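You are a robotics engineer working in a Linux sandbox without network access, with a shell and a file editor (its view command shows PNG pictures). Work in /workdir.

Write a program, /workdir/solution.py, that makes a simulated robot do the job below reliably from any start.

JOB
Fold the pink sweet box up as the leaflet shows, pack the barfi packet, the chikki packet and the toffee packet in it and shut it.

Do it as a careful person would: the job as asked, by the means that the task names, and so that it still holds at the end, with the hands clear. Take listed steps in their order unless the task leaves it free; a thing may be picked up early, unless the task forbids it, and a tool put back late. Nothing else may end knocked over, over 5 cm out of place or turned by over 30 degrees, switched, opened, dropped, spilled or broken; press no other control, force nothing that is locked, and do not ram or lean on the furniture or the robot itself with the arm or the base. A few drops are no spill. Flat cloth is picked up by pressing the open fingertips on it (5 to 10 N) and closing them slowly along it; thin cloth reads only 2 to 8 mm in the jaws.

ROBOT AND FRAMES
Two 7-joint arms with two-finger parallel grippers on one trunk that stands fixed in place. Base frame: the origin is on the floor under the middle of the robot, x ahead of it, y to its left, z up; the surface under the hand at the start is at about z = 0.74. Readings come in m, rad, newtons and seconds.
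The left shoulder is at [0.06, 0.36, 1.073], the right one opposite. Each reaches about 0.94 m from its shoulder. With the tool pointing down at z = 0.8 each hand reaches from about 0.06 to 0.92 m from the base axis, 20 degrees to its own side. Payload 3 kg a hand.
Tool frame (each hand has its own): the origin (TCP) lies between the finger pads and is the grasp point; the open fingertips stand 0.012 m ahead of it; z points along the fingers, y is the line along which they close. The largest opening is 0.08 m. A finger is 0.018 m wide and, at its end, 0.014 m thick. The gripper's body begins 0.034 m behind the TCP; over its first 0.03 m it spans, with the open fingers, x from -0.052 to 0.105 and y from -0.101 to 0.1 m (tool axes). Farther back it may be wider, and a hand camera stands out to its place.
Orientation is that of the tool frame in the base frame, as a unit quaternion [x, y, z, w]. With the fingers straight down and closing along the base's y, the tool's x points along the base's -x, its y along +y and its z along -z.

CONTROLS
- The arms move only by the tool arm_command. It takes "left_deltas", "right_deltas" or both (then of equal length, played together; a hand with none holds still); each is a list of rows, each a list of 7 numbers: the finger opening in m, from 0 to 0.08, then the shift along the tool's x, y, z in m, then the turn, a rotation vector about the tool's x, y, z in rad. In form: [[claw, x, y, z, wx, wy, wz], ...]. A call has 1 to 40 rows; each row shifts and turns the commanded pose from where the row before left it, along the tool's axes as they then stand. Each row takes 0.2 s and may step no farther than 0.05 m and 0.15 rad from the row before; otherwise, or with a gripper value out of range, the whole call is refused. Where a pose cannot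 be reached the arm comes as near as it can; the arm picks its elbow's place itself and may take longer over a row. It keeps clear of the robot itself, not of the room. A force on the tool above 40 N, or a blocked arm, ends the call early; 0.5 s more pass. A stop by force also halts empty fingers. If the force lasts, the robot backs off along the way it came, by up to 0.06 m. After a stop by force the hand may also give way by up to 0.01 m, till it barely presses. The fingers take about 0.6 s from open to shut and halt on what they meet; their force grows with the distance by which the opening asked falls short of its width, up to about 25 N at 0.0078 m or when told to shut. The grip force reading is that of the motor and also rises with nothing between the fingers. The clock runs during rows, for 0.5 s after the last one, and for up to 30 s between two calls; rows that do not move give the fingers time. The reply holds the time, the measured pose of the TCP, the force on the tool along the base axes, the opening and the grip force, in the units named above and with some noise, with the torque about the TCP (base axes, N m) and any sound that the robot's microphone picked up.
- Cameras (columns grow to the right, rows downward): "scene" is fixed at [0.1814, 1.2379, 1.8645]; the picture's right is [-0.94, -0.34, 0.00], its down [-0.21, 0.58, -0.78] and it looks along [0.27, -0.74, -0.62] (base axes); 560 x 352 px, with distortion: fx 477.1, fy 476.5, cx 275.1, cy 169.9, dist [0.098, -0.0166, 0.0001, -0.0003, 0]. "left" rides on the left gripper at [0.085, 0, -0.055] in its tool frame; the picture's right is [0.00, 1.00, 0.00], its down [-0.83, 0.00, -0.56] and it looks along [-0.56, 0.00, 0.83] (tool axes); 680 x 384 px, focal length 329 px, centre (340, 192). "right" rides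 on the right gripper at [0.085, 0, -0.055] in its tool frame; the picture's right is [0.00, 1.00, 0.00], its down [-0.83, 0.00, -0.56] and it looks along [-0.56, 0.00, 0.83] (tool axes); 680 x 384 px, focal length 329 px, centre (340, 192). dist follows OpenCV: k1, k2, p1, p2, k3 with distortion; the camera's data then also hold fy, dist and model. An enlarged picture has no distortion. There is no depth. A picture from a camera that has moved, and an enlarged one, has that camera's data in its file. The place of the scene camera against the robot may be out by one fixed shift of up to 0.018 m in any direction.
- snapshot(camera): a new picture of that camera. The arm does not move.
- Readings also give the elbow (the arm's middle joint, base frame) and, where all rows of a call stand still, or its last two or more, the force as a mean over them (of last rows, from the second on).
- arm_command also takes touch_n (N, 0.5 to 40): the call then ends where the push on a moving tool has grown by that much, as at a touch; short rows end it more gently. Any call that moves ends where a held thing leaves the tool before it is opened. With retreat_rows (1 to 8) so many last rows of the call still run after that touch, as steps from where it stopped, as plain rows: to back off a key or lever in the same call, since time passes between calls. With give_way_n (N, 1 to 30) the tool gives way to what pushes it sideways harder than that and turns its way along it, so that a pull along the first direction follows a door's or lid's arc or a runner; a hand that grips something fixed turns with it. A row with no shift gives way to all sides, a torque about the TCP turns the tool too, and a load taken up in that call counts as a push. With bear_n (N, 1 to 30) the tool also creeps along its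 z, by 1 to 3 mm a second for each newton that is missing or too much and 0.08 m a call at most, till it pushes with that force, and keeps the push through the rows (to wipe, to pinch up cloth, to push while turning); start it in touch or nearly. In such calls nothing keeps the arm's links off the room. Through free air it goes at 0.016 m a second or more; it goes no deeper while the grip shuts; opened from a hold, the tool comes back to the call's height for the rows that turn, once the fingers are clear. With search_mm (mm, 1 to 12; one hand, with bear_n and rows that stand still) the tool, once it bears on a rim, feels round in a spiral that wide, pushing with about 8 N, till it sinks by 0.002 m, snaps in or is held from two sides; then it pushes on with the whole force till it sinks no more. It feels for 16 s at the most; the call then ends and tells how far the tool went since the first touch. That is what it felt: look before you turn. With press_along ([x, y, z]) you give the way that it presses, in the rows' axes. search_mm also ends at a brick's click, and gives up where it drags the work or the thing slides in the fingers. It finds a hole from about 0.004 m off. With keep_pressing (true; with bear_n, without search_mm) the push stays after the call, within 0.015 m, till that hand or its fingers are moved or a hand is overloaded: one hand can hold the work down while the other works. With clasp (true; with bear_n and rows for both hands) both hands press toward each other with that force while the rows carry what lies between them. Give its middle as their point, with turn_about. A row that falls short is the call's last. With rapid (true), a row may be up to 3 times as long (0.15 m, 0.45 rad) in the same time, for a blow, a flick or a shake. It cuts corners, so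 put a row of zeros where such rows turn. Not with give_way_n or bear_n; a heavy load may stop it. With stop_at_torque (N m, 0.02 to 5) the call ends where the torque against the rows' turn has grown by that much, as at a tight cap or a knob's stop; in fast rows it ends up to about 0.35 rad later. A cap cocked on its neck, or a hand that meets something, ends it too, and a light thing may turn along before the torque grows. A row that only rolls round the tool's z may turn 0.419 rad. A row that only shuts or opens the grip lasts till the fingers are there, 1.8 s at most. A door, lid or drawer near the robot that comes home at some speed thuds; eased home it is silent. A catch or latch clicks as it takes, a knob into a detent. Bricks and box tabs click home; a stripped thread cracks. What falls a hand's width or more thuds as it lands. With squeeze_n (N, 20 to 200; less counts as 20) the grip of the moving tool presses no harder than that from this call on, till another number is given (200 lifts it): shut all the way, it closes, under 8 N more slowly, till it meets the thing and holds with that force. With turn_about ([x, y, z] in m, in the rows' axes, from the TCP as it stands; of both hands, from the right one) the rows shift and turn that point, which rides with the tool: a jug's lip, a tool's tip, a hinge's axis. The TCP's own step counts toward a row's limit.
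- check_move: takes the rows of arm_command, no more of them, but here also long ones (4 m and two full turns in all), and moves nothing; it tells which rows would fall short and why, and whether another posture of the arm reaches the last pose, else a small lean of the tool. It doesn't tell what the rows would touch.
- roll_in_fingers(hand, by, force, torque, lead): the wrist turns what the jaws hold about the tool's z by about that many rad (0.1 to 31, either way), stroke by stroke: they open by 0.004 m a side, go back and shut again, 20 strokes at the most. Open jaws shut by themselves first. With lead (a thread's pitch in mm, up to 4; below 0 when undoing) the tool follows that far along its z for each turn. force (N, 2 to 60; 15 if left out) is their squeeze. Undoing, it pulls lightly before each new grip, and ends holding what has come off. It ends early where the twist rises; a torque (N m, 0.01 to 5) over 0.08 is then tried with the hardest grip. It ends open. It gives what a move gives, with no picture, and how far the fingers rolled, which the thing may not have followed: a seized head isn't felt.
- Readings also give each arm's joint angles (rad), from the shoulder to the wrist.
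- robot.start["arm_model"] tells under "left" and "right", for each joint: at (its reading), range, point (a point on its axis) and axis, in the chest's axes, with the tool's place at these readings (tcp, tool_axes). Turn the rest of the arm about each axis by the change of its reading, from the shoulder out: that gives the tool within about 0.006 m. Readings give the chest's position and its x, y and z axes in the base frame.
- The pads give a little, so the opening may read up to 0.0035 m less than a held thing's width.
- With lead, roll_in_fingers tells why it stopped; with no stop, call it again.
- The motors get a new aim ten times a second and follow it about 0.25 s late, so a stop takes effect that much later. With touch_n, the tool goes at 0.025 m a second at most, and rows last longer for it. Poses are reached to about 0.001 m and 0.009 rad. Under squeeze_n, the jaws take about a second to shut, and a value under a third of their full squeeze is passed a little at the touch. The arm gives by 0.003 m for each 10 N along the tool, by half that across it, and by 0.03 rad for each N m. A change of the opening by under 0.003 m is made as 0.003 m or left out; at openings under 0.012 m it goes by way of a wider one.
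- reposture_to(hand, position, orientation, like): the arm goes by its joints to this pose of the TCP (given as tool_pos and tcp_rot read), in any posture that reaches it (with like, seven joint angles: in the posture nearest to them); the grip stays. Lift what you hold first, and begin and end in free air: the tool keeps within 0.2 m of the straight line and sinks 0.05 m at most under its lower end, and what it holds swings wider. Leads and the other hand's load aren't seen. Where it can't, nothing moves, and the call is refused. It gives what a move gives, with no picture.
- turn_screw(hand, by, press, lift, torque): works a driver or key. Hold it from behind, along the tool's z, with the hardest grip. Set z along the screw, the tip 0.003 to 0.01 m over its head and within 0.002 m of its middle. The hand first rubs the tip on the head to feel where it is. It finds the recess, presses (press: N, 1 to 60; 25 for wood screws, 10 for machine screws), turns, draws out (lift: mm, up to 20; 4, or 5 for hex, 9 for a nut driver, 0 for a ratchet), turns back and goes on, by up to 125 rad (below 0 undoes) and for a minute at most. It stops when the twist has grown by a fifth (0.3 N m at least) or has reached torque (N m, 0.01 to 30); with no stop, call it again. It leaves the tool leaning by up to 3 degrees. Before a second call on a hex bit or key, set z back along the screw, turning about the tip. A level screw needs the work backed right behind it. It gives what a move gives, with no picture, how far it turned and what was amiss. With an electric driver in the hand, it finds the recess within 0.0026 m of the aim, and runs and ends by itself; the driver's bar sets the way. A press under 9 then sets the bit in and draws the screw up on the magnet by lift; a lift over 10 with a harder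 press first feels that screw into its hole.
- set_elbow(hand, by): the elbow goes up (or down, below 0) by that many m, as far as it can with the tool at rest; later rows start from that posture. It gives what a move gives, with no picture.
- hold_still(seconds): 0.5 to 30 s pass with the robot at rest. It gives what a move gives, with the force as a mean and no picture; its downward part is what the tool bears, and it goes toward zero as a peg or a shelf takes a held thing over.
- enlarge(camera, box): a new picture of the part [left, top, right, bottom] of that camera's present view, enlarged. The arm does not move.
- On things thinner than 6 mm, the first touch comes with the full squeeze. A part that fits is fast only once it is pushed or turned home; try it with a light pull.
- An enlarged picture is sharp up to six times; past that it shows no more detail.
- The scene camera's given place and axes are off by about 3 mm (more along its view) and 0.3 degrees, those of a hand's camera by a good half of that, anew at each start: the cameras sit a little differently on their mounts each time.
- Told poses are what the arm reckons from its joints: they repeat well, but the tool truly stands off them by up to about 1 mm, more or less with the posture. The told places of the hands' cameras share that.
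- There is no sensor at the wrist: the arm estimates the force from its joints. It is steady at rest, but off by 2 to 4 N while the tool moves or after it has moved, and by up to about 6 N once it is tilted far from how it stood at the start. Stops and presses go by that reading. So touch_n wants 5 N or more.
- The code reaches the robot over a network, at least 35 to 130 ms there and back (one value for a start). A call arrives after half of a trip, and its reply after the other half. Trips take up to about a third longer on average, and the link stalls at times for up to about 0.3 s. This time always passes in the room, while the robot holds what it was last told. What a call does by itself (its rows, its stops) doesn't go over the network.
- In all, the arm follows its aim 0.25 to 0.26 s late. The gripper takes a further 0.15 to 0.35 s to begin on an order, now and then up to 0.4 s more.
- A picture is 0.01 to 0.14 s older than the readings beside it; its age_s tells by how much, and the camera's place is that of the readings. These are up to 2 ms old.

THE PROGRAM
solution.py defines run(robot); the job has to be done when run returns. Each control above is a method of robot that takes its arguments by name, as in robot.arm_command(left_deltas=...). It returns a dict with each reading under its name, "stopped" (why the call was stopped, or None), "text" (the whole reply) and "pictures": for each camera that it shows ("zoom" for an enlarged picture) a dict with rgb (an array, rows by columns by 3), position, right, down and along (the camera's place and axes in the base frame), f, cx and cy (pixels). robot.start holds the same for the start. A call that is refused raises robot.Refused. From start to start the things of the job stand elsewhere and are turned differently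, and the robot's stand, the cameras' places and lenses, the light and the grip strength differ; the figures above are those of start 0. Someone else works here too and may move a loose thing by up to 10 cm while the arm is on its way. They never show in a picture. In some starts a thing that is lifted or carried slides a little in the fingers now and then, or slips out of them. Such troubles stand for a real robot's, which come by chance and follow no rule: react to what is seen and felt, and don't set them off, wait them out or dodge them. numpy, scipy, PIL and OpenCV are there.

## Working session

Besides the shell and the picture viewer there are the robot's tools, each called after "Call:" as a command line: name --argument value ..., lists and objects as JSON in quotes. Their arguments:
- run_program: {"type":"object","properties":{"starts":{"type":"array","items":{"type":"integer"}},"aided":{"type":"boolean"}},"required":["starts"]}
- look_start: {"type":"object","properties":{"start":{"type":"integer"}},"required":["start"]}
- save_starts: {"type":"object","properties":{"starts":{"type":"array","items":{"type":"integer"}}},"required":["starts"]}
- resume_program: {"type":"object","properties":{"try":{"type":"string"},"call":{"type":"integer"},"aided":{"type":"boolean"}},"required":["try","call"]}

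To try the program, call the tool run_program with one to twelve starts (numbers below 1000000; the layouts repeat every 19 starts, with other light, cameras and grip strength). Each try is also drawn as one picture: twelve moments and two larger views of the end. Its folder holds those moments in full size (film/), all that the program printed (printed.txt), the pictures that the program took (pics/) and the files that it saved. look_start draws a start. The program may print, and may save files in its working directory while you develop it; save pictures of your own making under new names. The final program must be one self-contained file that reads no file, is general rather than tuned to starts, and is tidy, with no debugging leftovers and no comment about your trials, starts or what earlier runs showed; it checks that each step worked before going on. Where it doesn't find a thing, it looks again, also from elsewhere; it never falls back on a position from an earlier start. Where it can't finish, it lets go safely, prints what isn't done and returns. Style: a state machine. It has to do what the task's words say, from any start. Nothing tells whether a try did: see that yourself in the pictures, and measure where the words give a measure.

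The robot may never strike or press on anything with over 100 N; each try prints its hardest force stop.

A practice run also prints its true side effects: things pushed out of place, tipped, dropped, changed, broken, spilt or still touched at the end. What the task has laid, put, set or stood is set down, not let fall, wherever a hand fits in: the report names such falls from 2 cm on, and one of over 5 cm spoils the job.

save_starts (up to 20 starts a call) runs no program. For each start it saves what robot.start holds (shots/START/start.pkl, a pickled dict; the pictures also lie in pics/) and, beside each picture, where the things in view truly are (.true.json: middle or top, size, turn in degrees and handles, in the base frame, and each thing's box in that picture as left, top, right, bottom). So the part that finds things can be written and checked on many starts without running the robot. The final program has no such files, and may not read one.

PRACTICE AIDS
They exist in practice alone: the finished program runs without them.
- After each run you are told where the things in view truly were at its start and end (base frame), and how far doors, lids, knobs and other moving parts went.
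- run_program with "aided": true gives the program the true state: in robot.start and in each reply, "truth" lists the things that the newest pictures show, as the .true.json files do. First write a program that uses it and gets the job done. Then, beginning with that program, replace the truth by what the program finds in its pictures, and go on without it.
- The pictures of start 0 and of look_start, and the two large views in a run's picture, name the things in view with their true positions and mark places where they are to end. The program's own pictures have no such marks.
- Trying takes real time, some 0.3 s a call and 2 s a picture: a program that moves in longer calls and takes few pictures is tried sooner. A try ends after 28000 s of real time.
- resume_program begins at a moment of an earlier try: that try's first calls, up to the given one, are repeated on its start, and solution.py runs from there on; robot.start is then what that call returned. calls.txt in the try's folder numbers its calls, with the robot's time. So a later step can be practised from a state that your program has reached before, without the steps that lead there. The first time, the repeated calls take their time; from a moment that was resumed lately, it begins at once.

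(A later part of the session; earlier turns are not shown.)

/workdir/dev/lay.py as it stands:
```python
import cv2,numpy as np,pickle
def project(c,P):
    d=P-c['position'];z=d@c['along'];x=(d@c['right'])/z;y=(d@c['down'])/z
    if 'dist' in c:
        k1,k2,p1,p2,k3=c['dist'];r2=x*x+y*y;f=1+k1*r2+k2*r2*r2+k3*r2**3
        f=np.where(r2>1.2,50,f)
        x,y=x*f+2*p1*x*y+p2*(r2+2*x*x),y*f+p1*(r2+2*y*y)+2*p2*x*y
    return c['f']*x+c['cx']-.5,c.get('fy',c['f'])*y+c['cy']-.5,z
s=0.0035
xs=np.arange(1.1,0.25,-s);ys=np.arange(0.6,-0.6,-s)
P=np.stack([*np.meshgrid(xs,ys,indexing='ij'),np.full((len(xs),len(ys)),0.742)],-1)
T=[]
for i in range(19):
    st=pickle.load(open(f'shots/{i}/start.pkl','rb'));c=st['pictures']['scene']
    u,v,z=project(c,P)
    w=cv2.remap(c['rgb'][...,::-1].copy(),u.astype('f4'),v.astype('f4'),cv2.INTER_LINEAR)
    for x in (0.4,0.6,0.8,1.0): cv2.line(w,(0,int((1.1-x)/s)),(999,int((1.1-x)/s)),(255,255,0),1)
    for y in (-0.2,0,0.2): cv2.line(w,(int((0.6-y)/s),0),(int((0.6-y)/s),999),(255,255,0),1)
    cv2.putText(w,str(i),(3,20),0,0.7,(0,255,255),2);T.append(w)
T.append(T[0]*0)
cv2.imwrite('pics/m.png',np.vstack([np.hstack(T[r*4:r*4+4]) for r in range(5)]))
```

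View /workdir/pics/m.png

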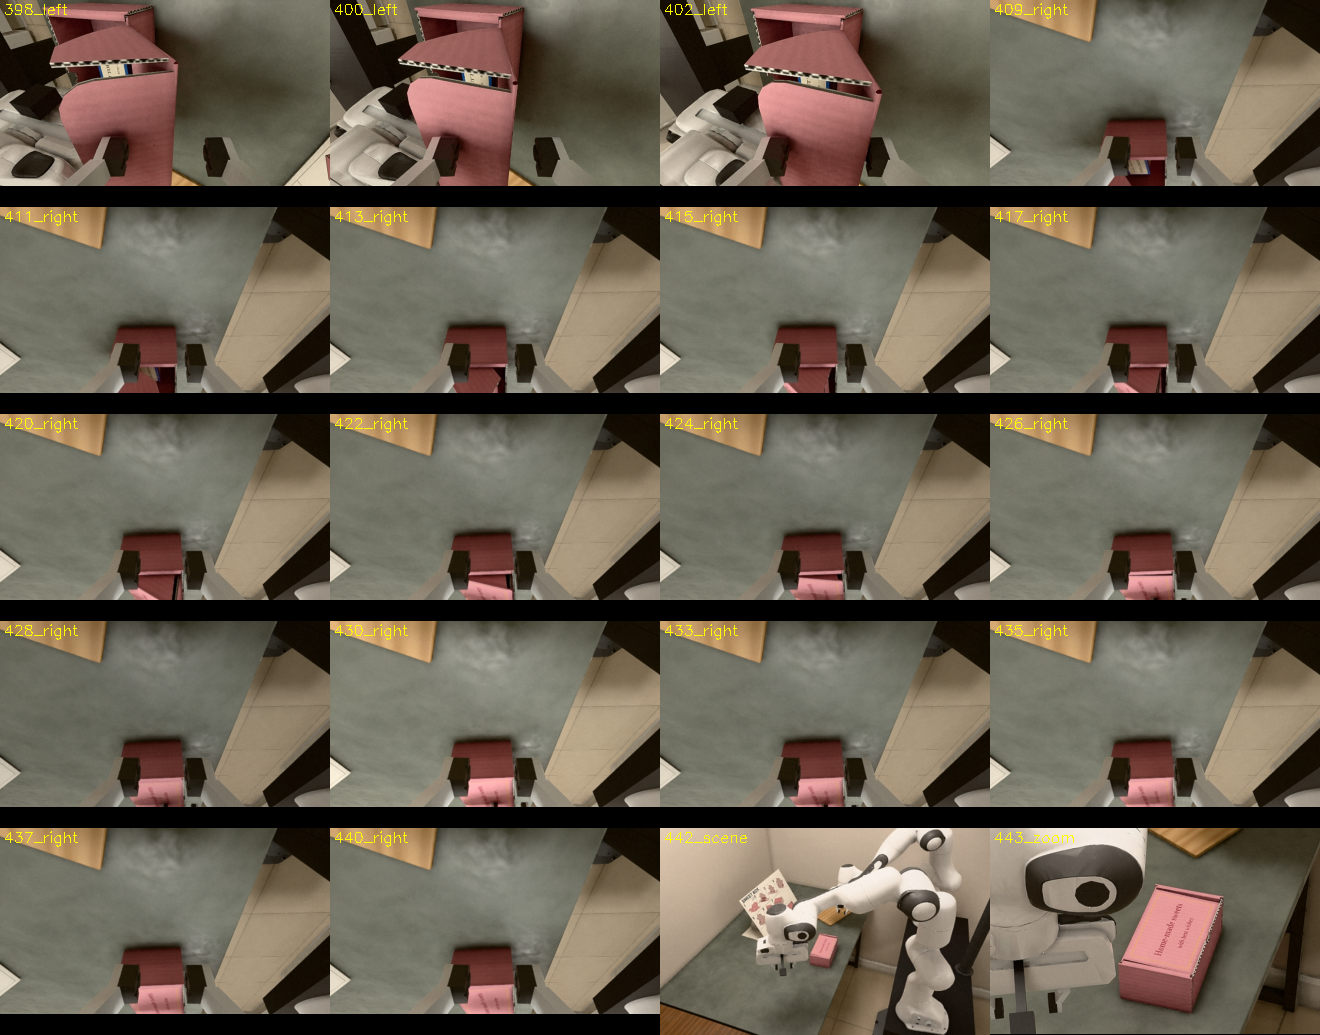

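```bash
cd /workdir; python - <<'E'
import json,glob,pickle,numpy as np
j=json.load(open('shots/0/pics/000_scene.true.json')); print(j.keys()); k=[k for k in j if isinstance(j[k],list)][0]
for t in j[k]:
    if not t['name'].startswith('pink sweet box ') : print(t)
for i in range(19):
    T={}
    for c in ('scene','left','right'):
        for t in json.load(open(f'shots/{i}/pics/000_{c}.true.json'))[k]: T[t['name']]=t
    st=pickle.load(open(f'shots/{i}/start.pkl','rb'))
    o=f'{i:2d} '
    for n in T:
        if n=='pink sweet box' or not n.startswith('pink') and 'chikki' not in n and 'toffee' not in n:
            t=T[n]; o+=f"{n[:6]} {t.get('centre',t.get('top'))} {t['yaw']} | "
    print(o, np.round(st['left_tool_pos'],2),np.round(st['right_tool_pos'],2))
E
python dev/lay.py
```

```text
dict_keys(['time_s', 'things'])
{'name': 'pink sweet box', 'centre': [0.569, 0.142, 0.741], 'size': [0.186, 0.108, 0.003], 'yaw': -101.0, 'tilt': 0, 'foot_top_z': [0.74, 0.743], 'box': [249, 193, 305, 237]}
{'name': 'barfi packet', 'centre': [0.665, -0.184, 0.758], 'size': [0.105, 0.054, 0.016], 'yaw': 156.0, 'tilt': 0, 'foot_top_z': [0.75, 0.766], 'box': [269, 140, 297, 161]}
{'name': 'chikki packet', 'centre': [0.631, -0.262, 0.758], 'size': [0.11, 0.046, 0.016], 'yaw': 156.0, 'tilt': 0, 'foot_top_z': [0.75, 0.766], 'box': [283, 132, 312, 151]}
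{'name': 'toffee packet', 'centre': [0.596, -0.34, 0.758], 'size': [0.095, 0.05, 0.016], 'yaw': 156.0, 'tilt': 0, 'foot_top_z': [0.75, 0.766], 'box': [299, 125, 324, 141]}
 0 pink s [0.569, 0.142, 0.741] -101.0 | barfi  [0.665, -0.184, 0.758] 156.0 |  [0.64 0.17 0.98] [ 0.47 -0.25  1.06]
 1 pink s [0.513, 0.113, 0.741] -117.0 | barfi  [0.475, -0.241, 0.758] -129.0 | sweets [0.541, -0.295, 0.745] -129.0 |  [0.58 0.13 1.08] [ 0.56 -0.39  1.01]
 2 pink s [0.531, 0.116, 0.741] -90.0 | barfi  [0.737, -0.143, 0.758] 172.0 |  [0.54 0.15 1.03] [ 0.49 -0.24  1.02]
 3 pink s [0.527, 0.127, 0.741] -86.0 | barfi  [0.584, -0.203, 0.758] -175.0 | sweets [0.592, -0.288, 0.745] -175.0 | sweet  [0.941, 0.141, 0.873] -85.0 |  [0.65 0.17 1.02] [ 0.55 -0.35  1.04]
 4 pink s [0.425, 0.073, 0.741] -80.0 | barfi  [0.611, -0.385, 0.758] 11.0 |  [0.48 0.07 1.01] [ 0.49 -0.32  1.08]
 5 pink s [0.436, 0.131, 0.741] -97.0 | barfi  [0.441, -0.342, 0.758] -39.0 | sweets [0.494, -0.276, 0.745] -39.0 | sweet  [0.887, 0.059, 0.873] -104.0 |  [0.67 0.11 1.01] [ 0.47 -0.3   1.02]
 6 pink s [0.612, 0.23, 0.741] -43.0 | barfi  [0.692, -0.379, 0.758] 15.0 | sweets [0.67, -0.297, 0.745] 15.0 |  [0.52 0.22 1.03] [ 0.51 -0.2   1.02]
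 7 pink s [0.571, 0.001, 0.741] -103.0 | barfi  [0.555, -0.308, 0.758] -153.0 | sweets [0.594, -0.384, 0.745] -153.0 |  [0.48 0.07 0.99] [ 0.43 -0.35  1.02]
 8 pink s [0.537, -0.013, 0.741] -97.0 | barfi  [0.653, -0.377, 0.758] -83.0 |  [0.63 0.12 0.98] [ 0.44 -0.44  1.05]
 9 pink s [0.506, 0.162, 0.741] -46.0 | barfi  [0.426, -0.218, 0.758] -147.0 | sweets [0.472, -0.29, 0.745] -147.0 | sweet  [0.84, 0.029, 0.873] -99.0 |  [0.65 0.13 1.06] [ 0.58 -0.27  1.02]
10 pink s [0.524, 0.172, 0.741] -88.0 | barfi  [0.546, -0.348, 0.758] -38.0 | sweets [0.598, -0.281, 0.745] -38.0 |  [0.64 0.18 0.99] [ 0.59 -0.27  1.03]
11 pink s [0.427, 0.113, 0.741] -72.0 | barfi  [0.688, -0.272, 0.758] 96.0 | sweets [0.603, -0.281, 0.745] 96.0 |  [0.48 0.08 1.06] [ 0.56 -0.37  1.  ]
12 pink s [0.421, 0.148, 0.741] -83.0 | barfi  [0.682, -0.28, 0.758] 98.0 | sweet  [0.894, 0.102, 0.873] -93.0 | sweets [0.598, -0.291, 0.745] 98.0 |  [0.67 0.2  1.02] [ 0.53 -0.34  1.04]
13 pink s [0.431, 0.059, 0.741] -72.0 | barfi  [0.515, -0.452, 0.758] -55.0 | sweets [0.585, -0.404, 0.745] -55.0 | sweet  [0.842, -0.02, 0.873] -90.0 |  [0.59 0.1  1.06] [ 0.45 -0.34  1.  ]
14 pink s [0.603, 0.183, 0.741] -89.0 | barfi  [0.72, -0.184, 0.758] 156.0 | sweets [0.685, -0.261, 0.745] 156.0 |  [0.59 0.18 1.06] [ 0.48 -0.23  0.98]
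15 pink s [0.467, 0.102, 0.741] -76.0 | barfi  [0.707, -0.167, 0.758] 177.0 | sweets [0.702, -0.252, 0.745] 177.0 |  [0.54 0.19 1.02] [ 0.54 -0.34  1.03]
16 pink s [0.422, 0.163, 0.741] -70.0 | barfi  [0.586, -0.14, 0.758] 177.0 |  [0.51 0.22 0.98] [ 0.56 -0.31  1.06]
17 pink s [0.508, 0.132, 0.741] -109.0 | barfi  [0.49, -0.208, 0.758] -139.0 | sweets [0.545, -0.272, 0.745] -139.0 |  [0.67 0.18 1.  ] [ 0.51 -0.28  1.07]
18 pink s [0.522, 0.078, 0.741] -109.0 | barfi  [0.475, -0.304, 0.758] -114.0 | sweets [0.553, -0.338, 0.745] -114.0 | sweet  [0.942, 0.03, 0.873] -90.0 |  [0.67 0.15 1.07] [ 0.48 -0.43  1.04]
```

View /workdir/pics/m.png

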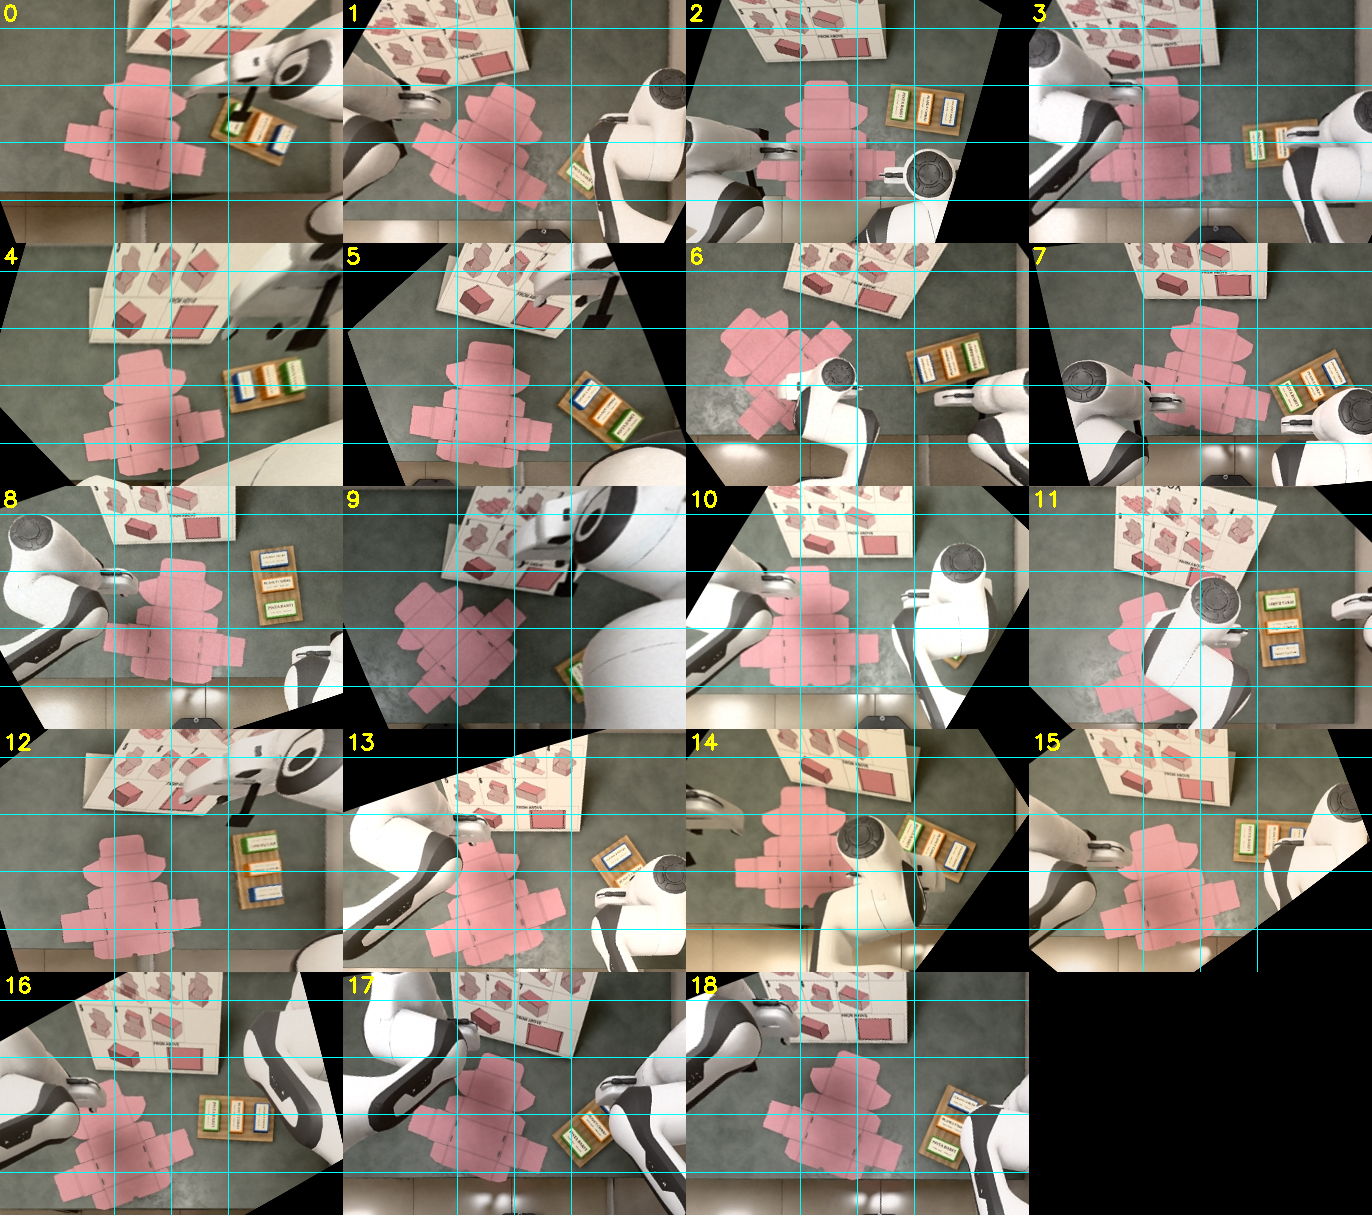

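```bash
cd /workdir; ls -ld --time-style=full-iso runs/02[0-2]* runs/03* | awk '{print $7,$9}'; for d in runs/021*; do tail -1 $d/calls.txt; done; tail -32 runs/021_start2/solution.py; ls runs/03[01]*/pics/*.png | head -50
```

```text
19:02:02.990742558 runs/020_start0
19:09:18.338763371 runs/021_start10
19:09:14.410763183 runs/021_start14
19:09:24.074763645 runs/021_start2
19:09:10.790763010 runs/021_start3
19:09:10.890763015 runs/021_start7
19:16:19.654783512 runs/022_start0
20:21:57.918971786 runs/030_start0
20:31:48.050999998 runs/031_start0
20:39:29.207022044 runs/032_start0
20:49:13.403049973 runs/033_start0
20:56:46.895071652 runs/034_start0
21:10:04.279109772 runs/035_start0
21:16:14.099127452 runs/036_start0
21 63.5 s arm_command
21 65.0 s arm_command
21 63.7 s arm_command
21 63.9 s arm_command
20 63.4 s arm_command
def grip_front(A,s,N=12,v=62,lean=18,z=46):
    """the hand of side s takes the front wall near its own end"""
    h=HAND[s]; R=ori(90*s,(0,lean*s)); p=np.array([-55,v*s,z])
    A.path(h,[(p+Z*70,R),(p,R)],0.045,step=0.03)
    A.go(h,p,R,0.0); A.show(' grip',h)
    if N: bear(A,h,(0,0,N)); A.show('hold',h)
def drop_front(A,s):
    h=HAND[s]; bear(A,h,(0,0,0),n=1); nudge(A,h,(0,0,0),g=0.03); rise(A,h,130)
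def side_path(s,u=-4):
    """(pose of the hand's centre at the fingertips, R, g)"""
    n=np.array([0,s,0.]); W=[]
    def lead_at(v,z,lam,g):
        R=tilt(ori(180),n,lam); y=R[:,1]*s
        return np.array([u,v*s,z])+y*(g/2+13.5),R,g/1000
    def trail_at(v,z,lam,g):
        R=tilt(ori(180),n,lam); y=R[:,1]*s
        return np.array([u,v*s,z])-y*g/2,R,g/1000
    up=[lead_at(*a,65) for a in ((222,52,10),(208,73,17),(188,92,25),(160,106,33),(128,112,40),(98,108,45))]
    over=[trail_at(*a) for a in ((125,43,45,65),(110,45,45,65),(97,47,45,65),(97,47,36,58),(97,46,27,51),(97,44,18,44),(97,42,9,36),(97,38,0,28))]
    return up,over
def run(robot):
    A=Arms(robot); true_frame(A)
    s=1; w,o=HAND[s],HAND[-s]
    RH=ori(-90*s,(0,-15*s))
    A.run({o:[(*A.W((110,-60*s,100),RH),0.08)],w:[(*A.W((90,200*s,120),ori(180)),0.08)]})
    A.snap('scene');A.snap('left'); true_frame(A)
    hold(A,o,(110,-55*s,5),RH,25)
    edge_lift(A,w,(84,90*s),(0,s),49.5,ori(180),N=8)
    fold(A,w,(84,90*s),(0,s),49.5,ori(180),12,152)
    A.snap('left'); A.show('end')
    A.last=robot.hold_still(seconds=25); A.show('later')
    rise(A,o,60); rise(A,w,100)
runs/030_start0/pics/140_right.png
runs/030_start0/pics/149_right.png
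runs/030_start0/pics/161_right.png
runs/030_start0/pics/164_right.png
runs/030_start0/pics/166_scene.png
runs/030_start0/pics/167_left.png
runs/030_start0/pics/176_right.png
runs/030_start0/pics/193_left.png
runs/030_start0/pics/194_right.png
runs/030_start0/pics/195_scene.png
runs/031_start0/pics/200_left.png
runs/031_start0/pics/207_scene.png
runs/031_start0/pics/208_right.png
runs/031_start0/pics/221_left.png
runs/031_start0/pics/246_right.png
runs/031_start0/pics/248_left.png
runs/031_start0/pics/253_scene.png
```

```bash
cd /workdir; for r in 025 026 027 028 029 030 031 032 033; do echo "== $r"; sed -n '/^def run(robot)/,$p' runs/${r}_start0/solution.py; done
```

```text
== 025
def run(robot):
    A=Arms(robot); A.setbox(0.5691,0.1417,-11.28); A.grip['left']=0.08; A.grip['right']=0.08
    rise(A,'left',130); rise(A,'right',130)
    A.go('left',(-20,230,160),ori(180,(0,20)))
    raise_back(A,(0.535,0.15,0))
    overfold_back(A)
== 026
def run(robot):
    A=Arms(robot); A.setbox(0.5691,0.1417,-11.28); A.grip['left']=0.08; A.grip['right']=0.08
    rise(A,'left',130); rise(A,'right',130)
    A.go('left',(-20,230,160),ori(180,(0,20)))
    raise_back(A,(0.535,0.15,0))
    overfold_back(A)
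== 027
def run(robot):
    A=Arms(robot); A.setbox(0.535,0.15,0); A.grip['left']=0; A.grip['right']=0.08
    R=ori(0,(20,0)); pt=(-9,0,12.6); v=15
    def at(a,r,w=1.4): return (54+r*np.cos(D(a))+w*np.sin(D(a)),v,1.4+r*np.sin(D(a))-w*np.cos(D(a)))
    fwd=[(at(a,218),ori(0,(np.clip(a/4-10,0,20),0))) for a in range(41,122,8)]+[(at(121+9*k,218-160*k),R) for k in (0.25,0.5,0.75,1)]
    A.go('left',at(150,58),R,pt=pt,step=0.003); A.show('press','left',pt)
    A.last=A.r.hold_still(seconds=7); A.snap('scene'); A.show('dwell','left',pt)
    A.path('left',[(at(130,58),R)]+fwd[:3:-1],pt=pt,step=0.025); A.show('back','left',pt)
    A.path('left',[(np.add(fwd[4][0],(10,0,60)),fwd[4][1]),((60,200,290),ori(60)),((-80,220,150),ori(90))],pt=pt)
    rise(A,'right',130); A.go('right',(-55,-90,130),ori(-90,(0,-18))); A.snap('scene'); A.snap('left'); true_frame(A)
    grip_front(A,-1,N=0); move_box(A,'right',(0.585,0.15,0))
    front_ear(A,1); A.snap('left')
    back_ear(A,1); A.snap('left'); A.snap('scene'); A.show('end')
== 028
def run(robot):
    A=Arms(robot); A.setbox(0.535,0.15,0); A.grip['left']=0; A.grip['right']=0.08
    R=ori(0,(20,0)); pt=(-9,0,12.6); v=15
    def at(a,r,w=1.4): return (54+r*np.cos(D(a))+w*np.sin(D(a)),v,1.4+r*np.sin(D(a))-w*np.cos(D(a)))
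    fwd=[(at(a,218),ori(0,(np.clip(a/4-10,0,20),0))) for a in range(41,122,8)]+[(at(121+9*k,218-160*k),R) for k in (0.25,0.5,0.75,1)]
    A.go('left',at(145.5,58),R,pt=pt,step=0.003); A.show('press','left',pt)
    A.last=A.r.hold_still(seconds=7); A.snap('scene'); A.show('dwell','left',pt)
    A.path('left',[(at(130,58),R)]+fwd[:3:-1],pt=pt,step=0.025); A.show('back','left',pt)
    A.path('left',[(np.add(fwd[4][0],(10,0,60)),fwd[4][1]),((60,200,290),ori(60)),((-80,220,150),ori(90))],pt=pt)
    rise(A,'right',130); A.go('right',(-55,-90,130),ori(-90,(0,-18))); A.snap('scene'); A.snap('left'); true_frame(A)
    grip_front(A,-1,N=0); move_box(A,'right',(0.585,0.15,0))
    front_ear(A,1); A.snap('left')
    back_ear(A,1,top=142,ub=61); A.snap('left'); A.snap('scene'); A.show('end')
== 029
def run(robot):
    A=Arms(robot); A.setbox(0.585,0.15,0); A.grip['left']=0; A.grip['right']=0
    back_ear(A,1); A.go('left',(-70,130,120),ori(90)); front_ear(A,1); A.snap('left')
    A.go('left',(-55,120,130),ori(90,(0,18)))
    drop_front(A,-1); A.go('right',(-40,-170,140),ori(-90,(0,-18))); A.snap('scene'); A.snap('right'); A.show('swap')
    grip_front(A,1)
    back_ear(A,-1); A.go('right',(-70,-130,120),ori(-90)); front_ear(A,-1); A.snap('right')
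    pull_back(A,-1); A.snap('scene'); A.snap('left'); A.show('ears')
    roll(A,-1); A.snap('left'); A.snap('right'); A.snap('scene'); A.show('end')
== 030
def run(robot):
    A=Arms(robot); A.setbox(0.585,0.15,0); A.grip['left']=0; A.grip['right']=0.03
    back_ear(A,-1,top=151); A.go('right',(-70,-130,120),ori(-90)); front_ear(A,-1); A.snap('right')
    pull_back(A,-1); A.snap('scene'); A.snap('left'); A.show('ears')
    roll(A,-1); A.snap('left'); A.snap('right'); A.snap('scene'); A.show('end')
== 031
def run(robot):
    A=Arms(robot); A.setbox(0.585,0.15,0); A.grip['left']=0; A.grip['right']=0.024
    seat(A,-1); A.snap('left')
    A.go('right',(-55,-110,130),ori(-90,(0,-18)),0.045)
    drop_front(A,1); A.go('left',(-40,170,140),ori(120)); A.snap('scene'); A.snap('right'); A.show('swap')
    grip_front(A,-1)
    roll(A,1); seat(A,1); A.snap('right'); A.snap('left')
    drop_front(A,-1); A.run({'left':[(*A.W((-50,300,250),ori(180)),0.08)],'right':[(*A.W((-50,-250,250),ori(180)),0.08)]}); A.snap('scene'); A.zoom('scene',(20,0,70),0.2); A.show('end')
== 032
def run(robot):
    A=Arms(robot); A.setbox(0.585,0.15,0); A.grip['left']=0; A.grip['right']=0
    open_lid(A)
    drop_front(A,-1); A.run({'left':[(*A.W((-50,300,250),ori(180)),0.08)],'right':[(*A.W((-50,-250,250),ori(180)),0.08)]}); A.zoom('scene',(20,0,70),0.25); A.show('end')
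== 033
def run(robot):
    A=Arms(robot); A.setbox(0.5845,0.149,0); A.grip['left']=0; A.grip['right']=0
    A.go('left',(-20,150,140),ori(150))
    wing(A,1)
    A.go('left',(-70,130,190),ori(90,(0,8)))
    drop_front(A,-1); A.go('right',(-70,-170,170),ori(-90,(0,-18)))
    A.go('left',(-65,25,180),ori(90,(0,8)))
    grip_front(A,1,v=25,lean=8)
    wing(A,-1)
    A.go('right',(-70,-150,190),ori(-90,(0,-8)))
    drop_front(A,1); A.path('left',[((-65,25,190),ori(90,(0,8))),((-65,170,200),ori(90,(0,8)))])
    A.go('right',(-65,-33,180),ori(-90,(0,-8)))
    grip_front(A,-1,v=33,lean=8)
    flap(A)
    A.go('left',(0,300,280),ori(120))
    drop_front(A,-1); A.go('right',(-60,-40,200),ori(-90)); A.go('right',(-50,-250,250),ori(180)); A.zoom('scene',(20,0,70),0.25); A.show('end')
```

```bash
cd /workdir; cat runs/030_start0/pics/140_right.json; python - <<'E'
import pickle,numpy as np,cv2
T=[]
for i in range(19):
    st=pickle.load(open(f'shots/{i}/start.pkl','rb')); c=st['pictures']['left']; im=c['rgb'].astype('f4')
    b=cv2.GaussianBlur(im,(0,0),1); R,G,B=b.transpose(2,0,1); S=R+G+B+30
    m=np.minimum(R+B-2*G,R-G)/S
    pk=m>0.06
    print(i,'pink',np.median(b[pk],0).round(),np.percentile(m[pk],[5,50]).round(3),'rest',np.median(b[~pk],0).round(),np.percentile(m[~pk],[5,50,95]).round(3),'noise',np.median(np.abs(im-cv2.blur(im,(3,3)))).round(2),c['f'],'dist' in c)
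    if i in (1,4,9,13,14,16): T.append(np.hstack([c['rgb'][...,::-1],cv2.cvtColor(np.clip(128+m*800,0,255).astype('u1'),cv2.COLOR_GRAY2BGR)]))
cv2.imwrite('pics/m.png',cv2.resize(np.vstack([np.hstack(T[k:k+2]) for k in (0,2,4)]),None,fx=0.5,fy=0.5,interpolation=cv2.INTER_AREA))
E
```

```text
{"position": [0.627, -0.0876, 0.7761], "right": [-1.0, -0.001, 0.0033], "down": [0.0029, 0.2349, 0.972], "along": [-0.0016, 0.972, -0.2349], "f": 328.8, "cx": 340.0, "cy": 192.0, "age_s": 0.018}0 pink [219. 152. 145.] [0.103 0.114] rest [121. 120. 101.] [-0.059 -0.05  -0.01 ] noise 1.22 328.8 False
1 pink [194. 127. 123.] [0.096 0.133] rest [108. 104.  88.] [-0.043 -0.032  0.02 ] noise 0.67 328.8 False
2 pink [185. 129. 124.] [0.103 0.111] rest [91. 91. 75.] [-0.072 -0.059 -0.009] noise 0.78 328.8 False
3 pink [195. 134. 142.] [0.084 0.115] rest [112. 117. 112.] [-0.035 -0.027  0.025] noise 0.89 328.8 False
4 pink [207. 149. 153.] [0.097 0.108] rest [112. 116. 104.] [-0.051 -0.041  0.008] noise 0.56 328.8 False
5 pink [172. 116. 119.] [0.084 0.121] rest [107. 111. 104.] [-0.045 -0.032  0.027] noise 0.67 328.8 False
6 pink [240. 177. 185.] [0.093 0.1  ] rest [118. 123. 115.] [-0.042 -0.035  0.013] noise 0.78 328.8 False
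7 pink [234. 169. 172.] [0.097 0.108] rest [114. 117. 105.] [-0.051 -0.04  -0.004] noise 1.44 328.8 False
8 pink [228. 165. 168.] [0.098 0.108] rest [120. 124. 112.] [-0.049 -0.042 -0.008] noise 0.78 328.8 False
9 pink [171. 121. 124.] [0.065 0.118] rest [99. 99. 94.] [-0.031  0.001  0.043] noise 1.44 328.8 False
10 pink [181. 125. 123.] [0.096 0.114] rest [107. 110.  96.] [-0.055 -0.047  0.005] noise 1.0 328.8 False
11 pink [253. 188. 189.] [0.071 0.094] rest [155. 151. 134.] [-0.036 -0.025  0.022] noise 1.56 328.8 False
12 pink [218. 142. 139.] [0.081 0.132] rest [137. 134. 119.] [-0.033 -0.025  0.028] noise 1.0 328.8 False
13 pink [222. 150. 146.] [0.088 0.115] rest [136. 137. 120.] [-0.053 -0.044  0.012] noise 0.67 328.8 False
14 pink [234. 165. 160.] [0.098 0.109] rest [117. 118.  98.] [-0.073 -0.057 -0.008] noise 0.78 328.8 False
15 pink [228. 154. 144.] [0.101 0.114] rest [126. 119.  97.] [-0.056 -0.045  0.004] noise 1.0 328.8 False
16 pink [243. 171. 174.] [0.076 0.117] rest [142. 143. 129.] [-0.04  -0.033  0.015] noise 0.56 328.8 False
17 pink [167. 110. 110.] [0.091 0.13 ] rest [ 99. 101.  91.] [-0.04  -0.032  0.018] noise 0.56 328.8 False
18 pink [180. 120. 123.] [0.08  0.126] rest [110. 111. 103.] [-0.038 -0.025  0.024] noise 1.0 328.8 False
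```

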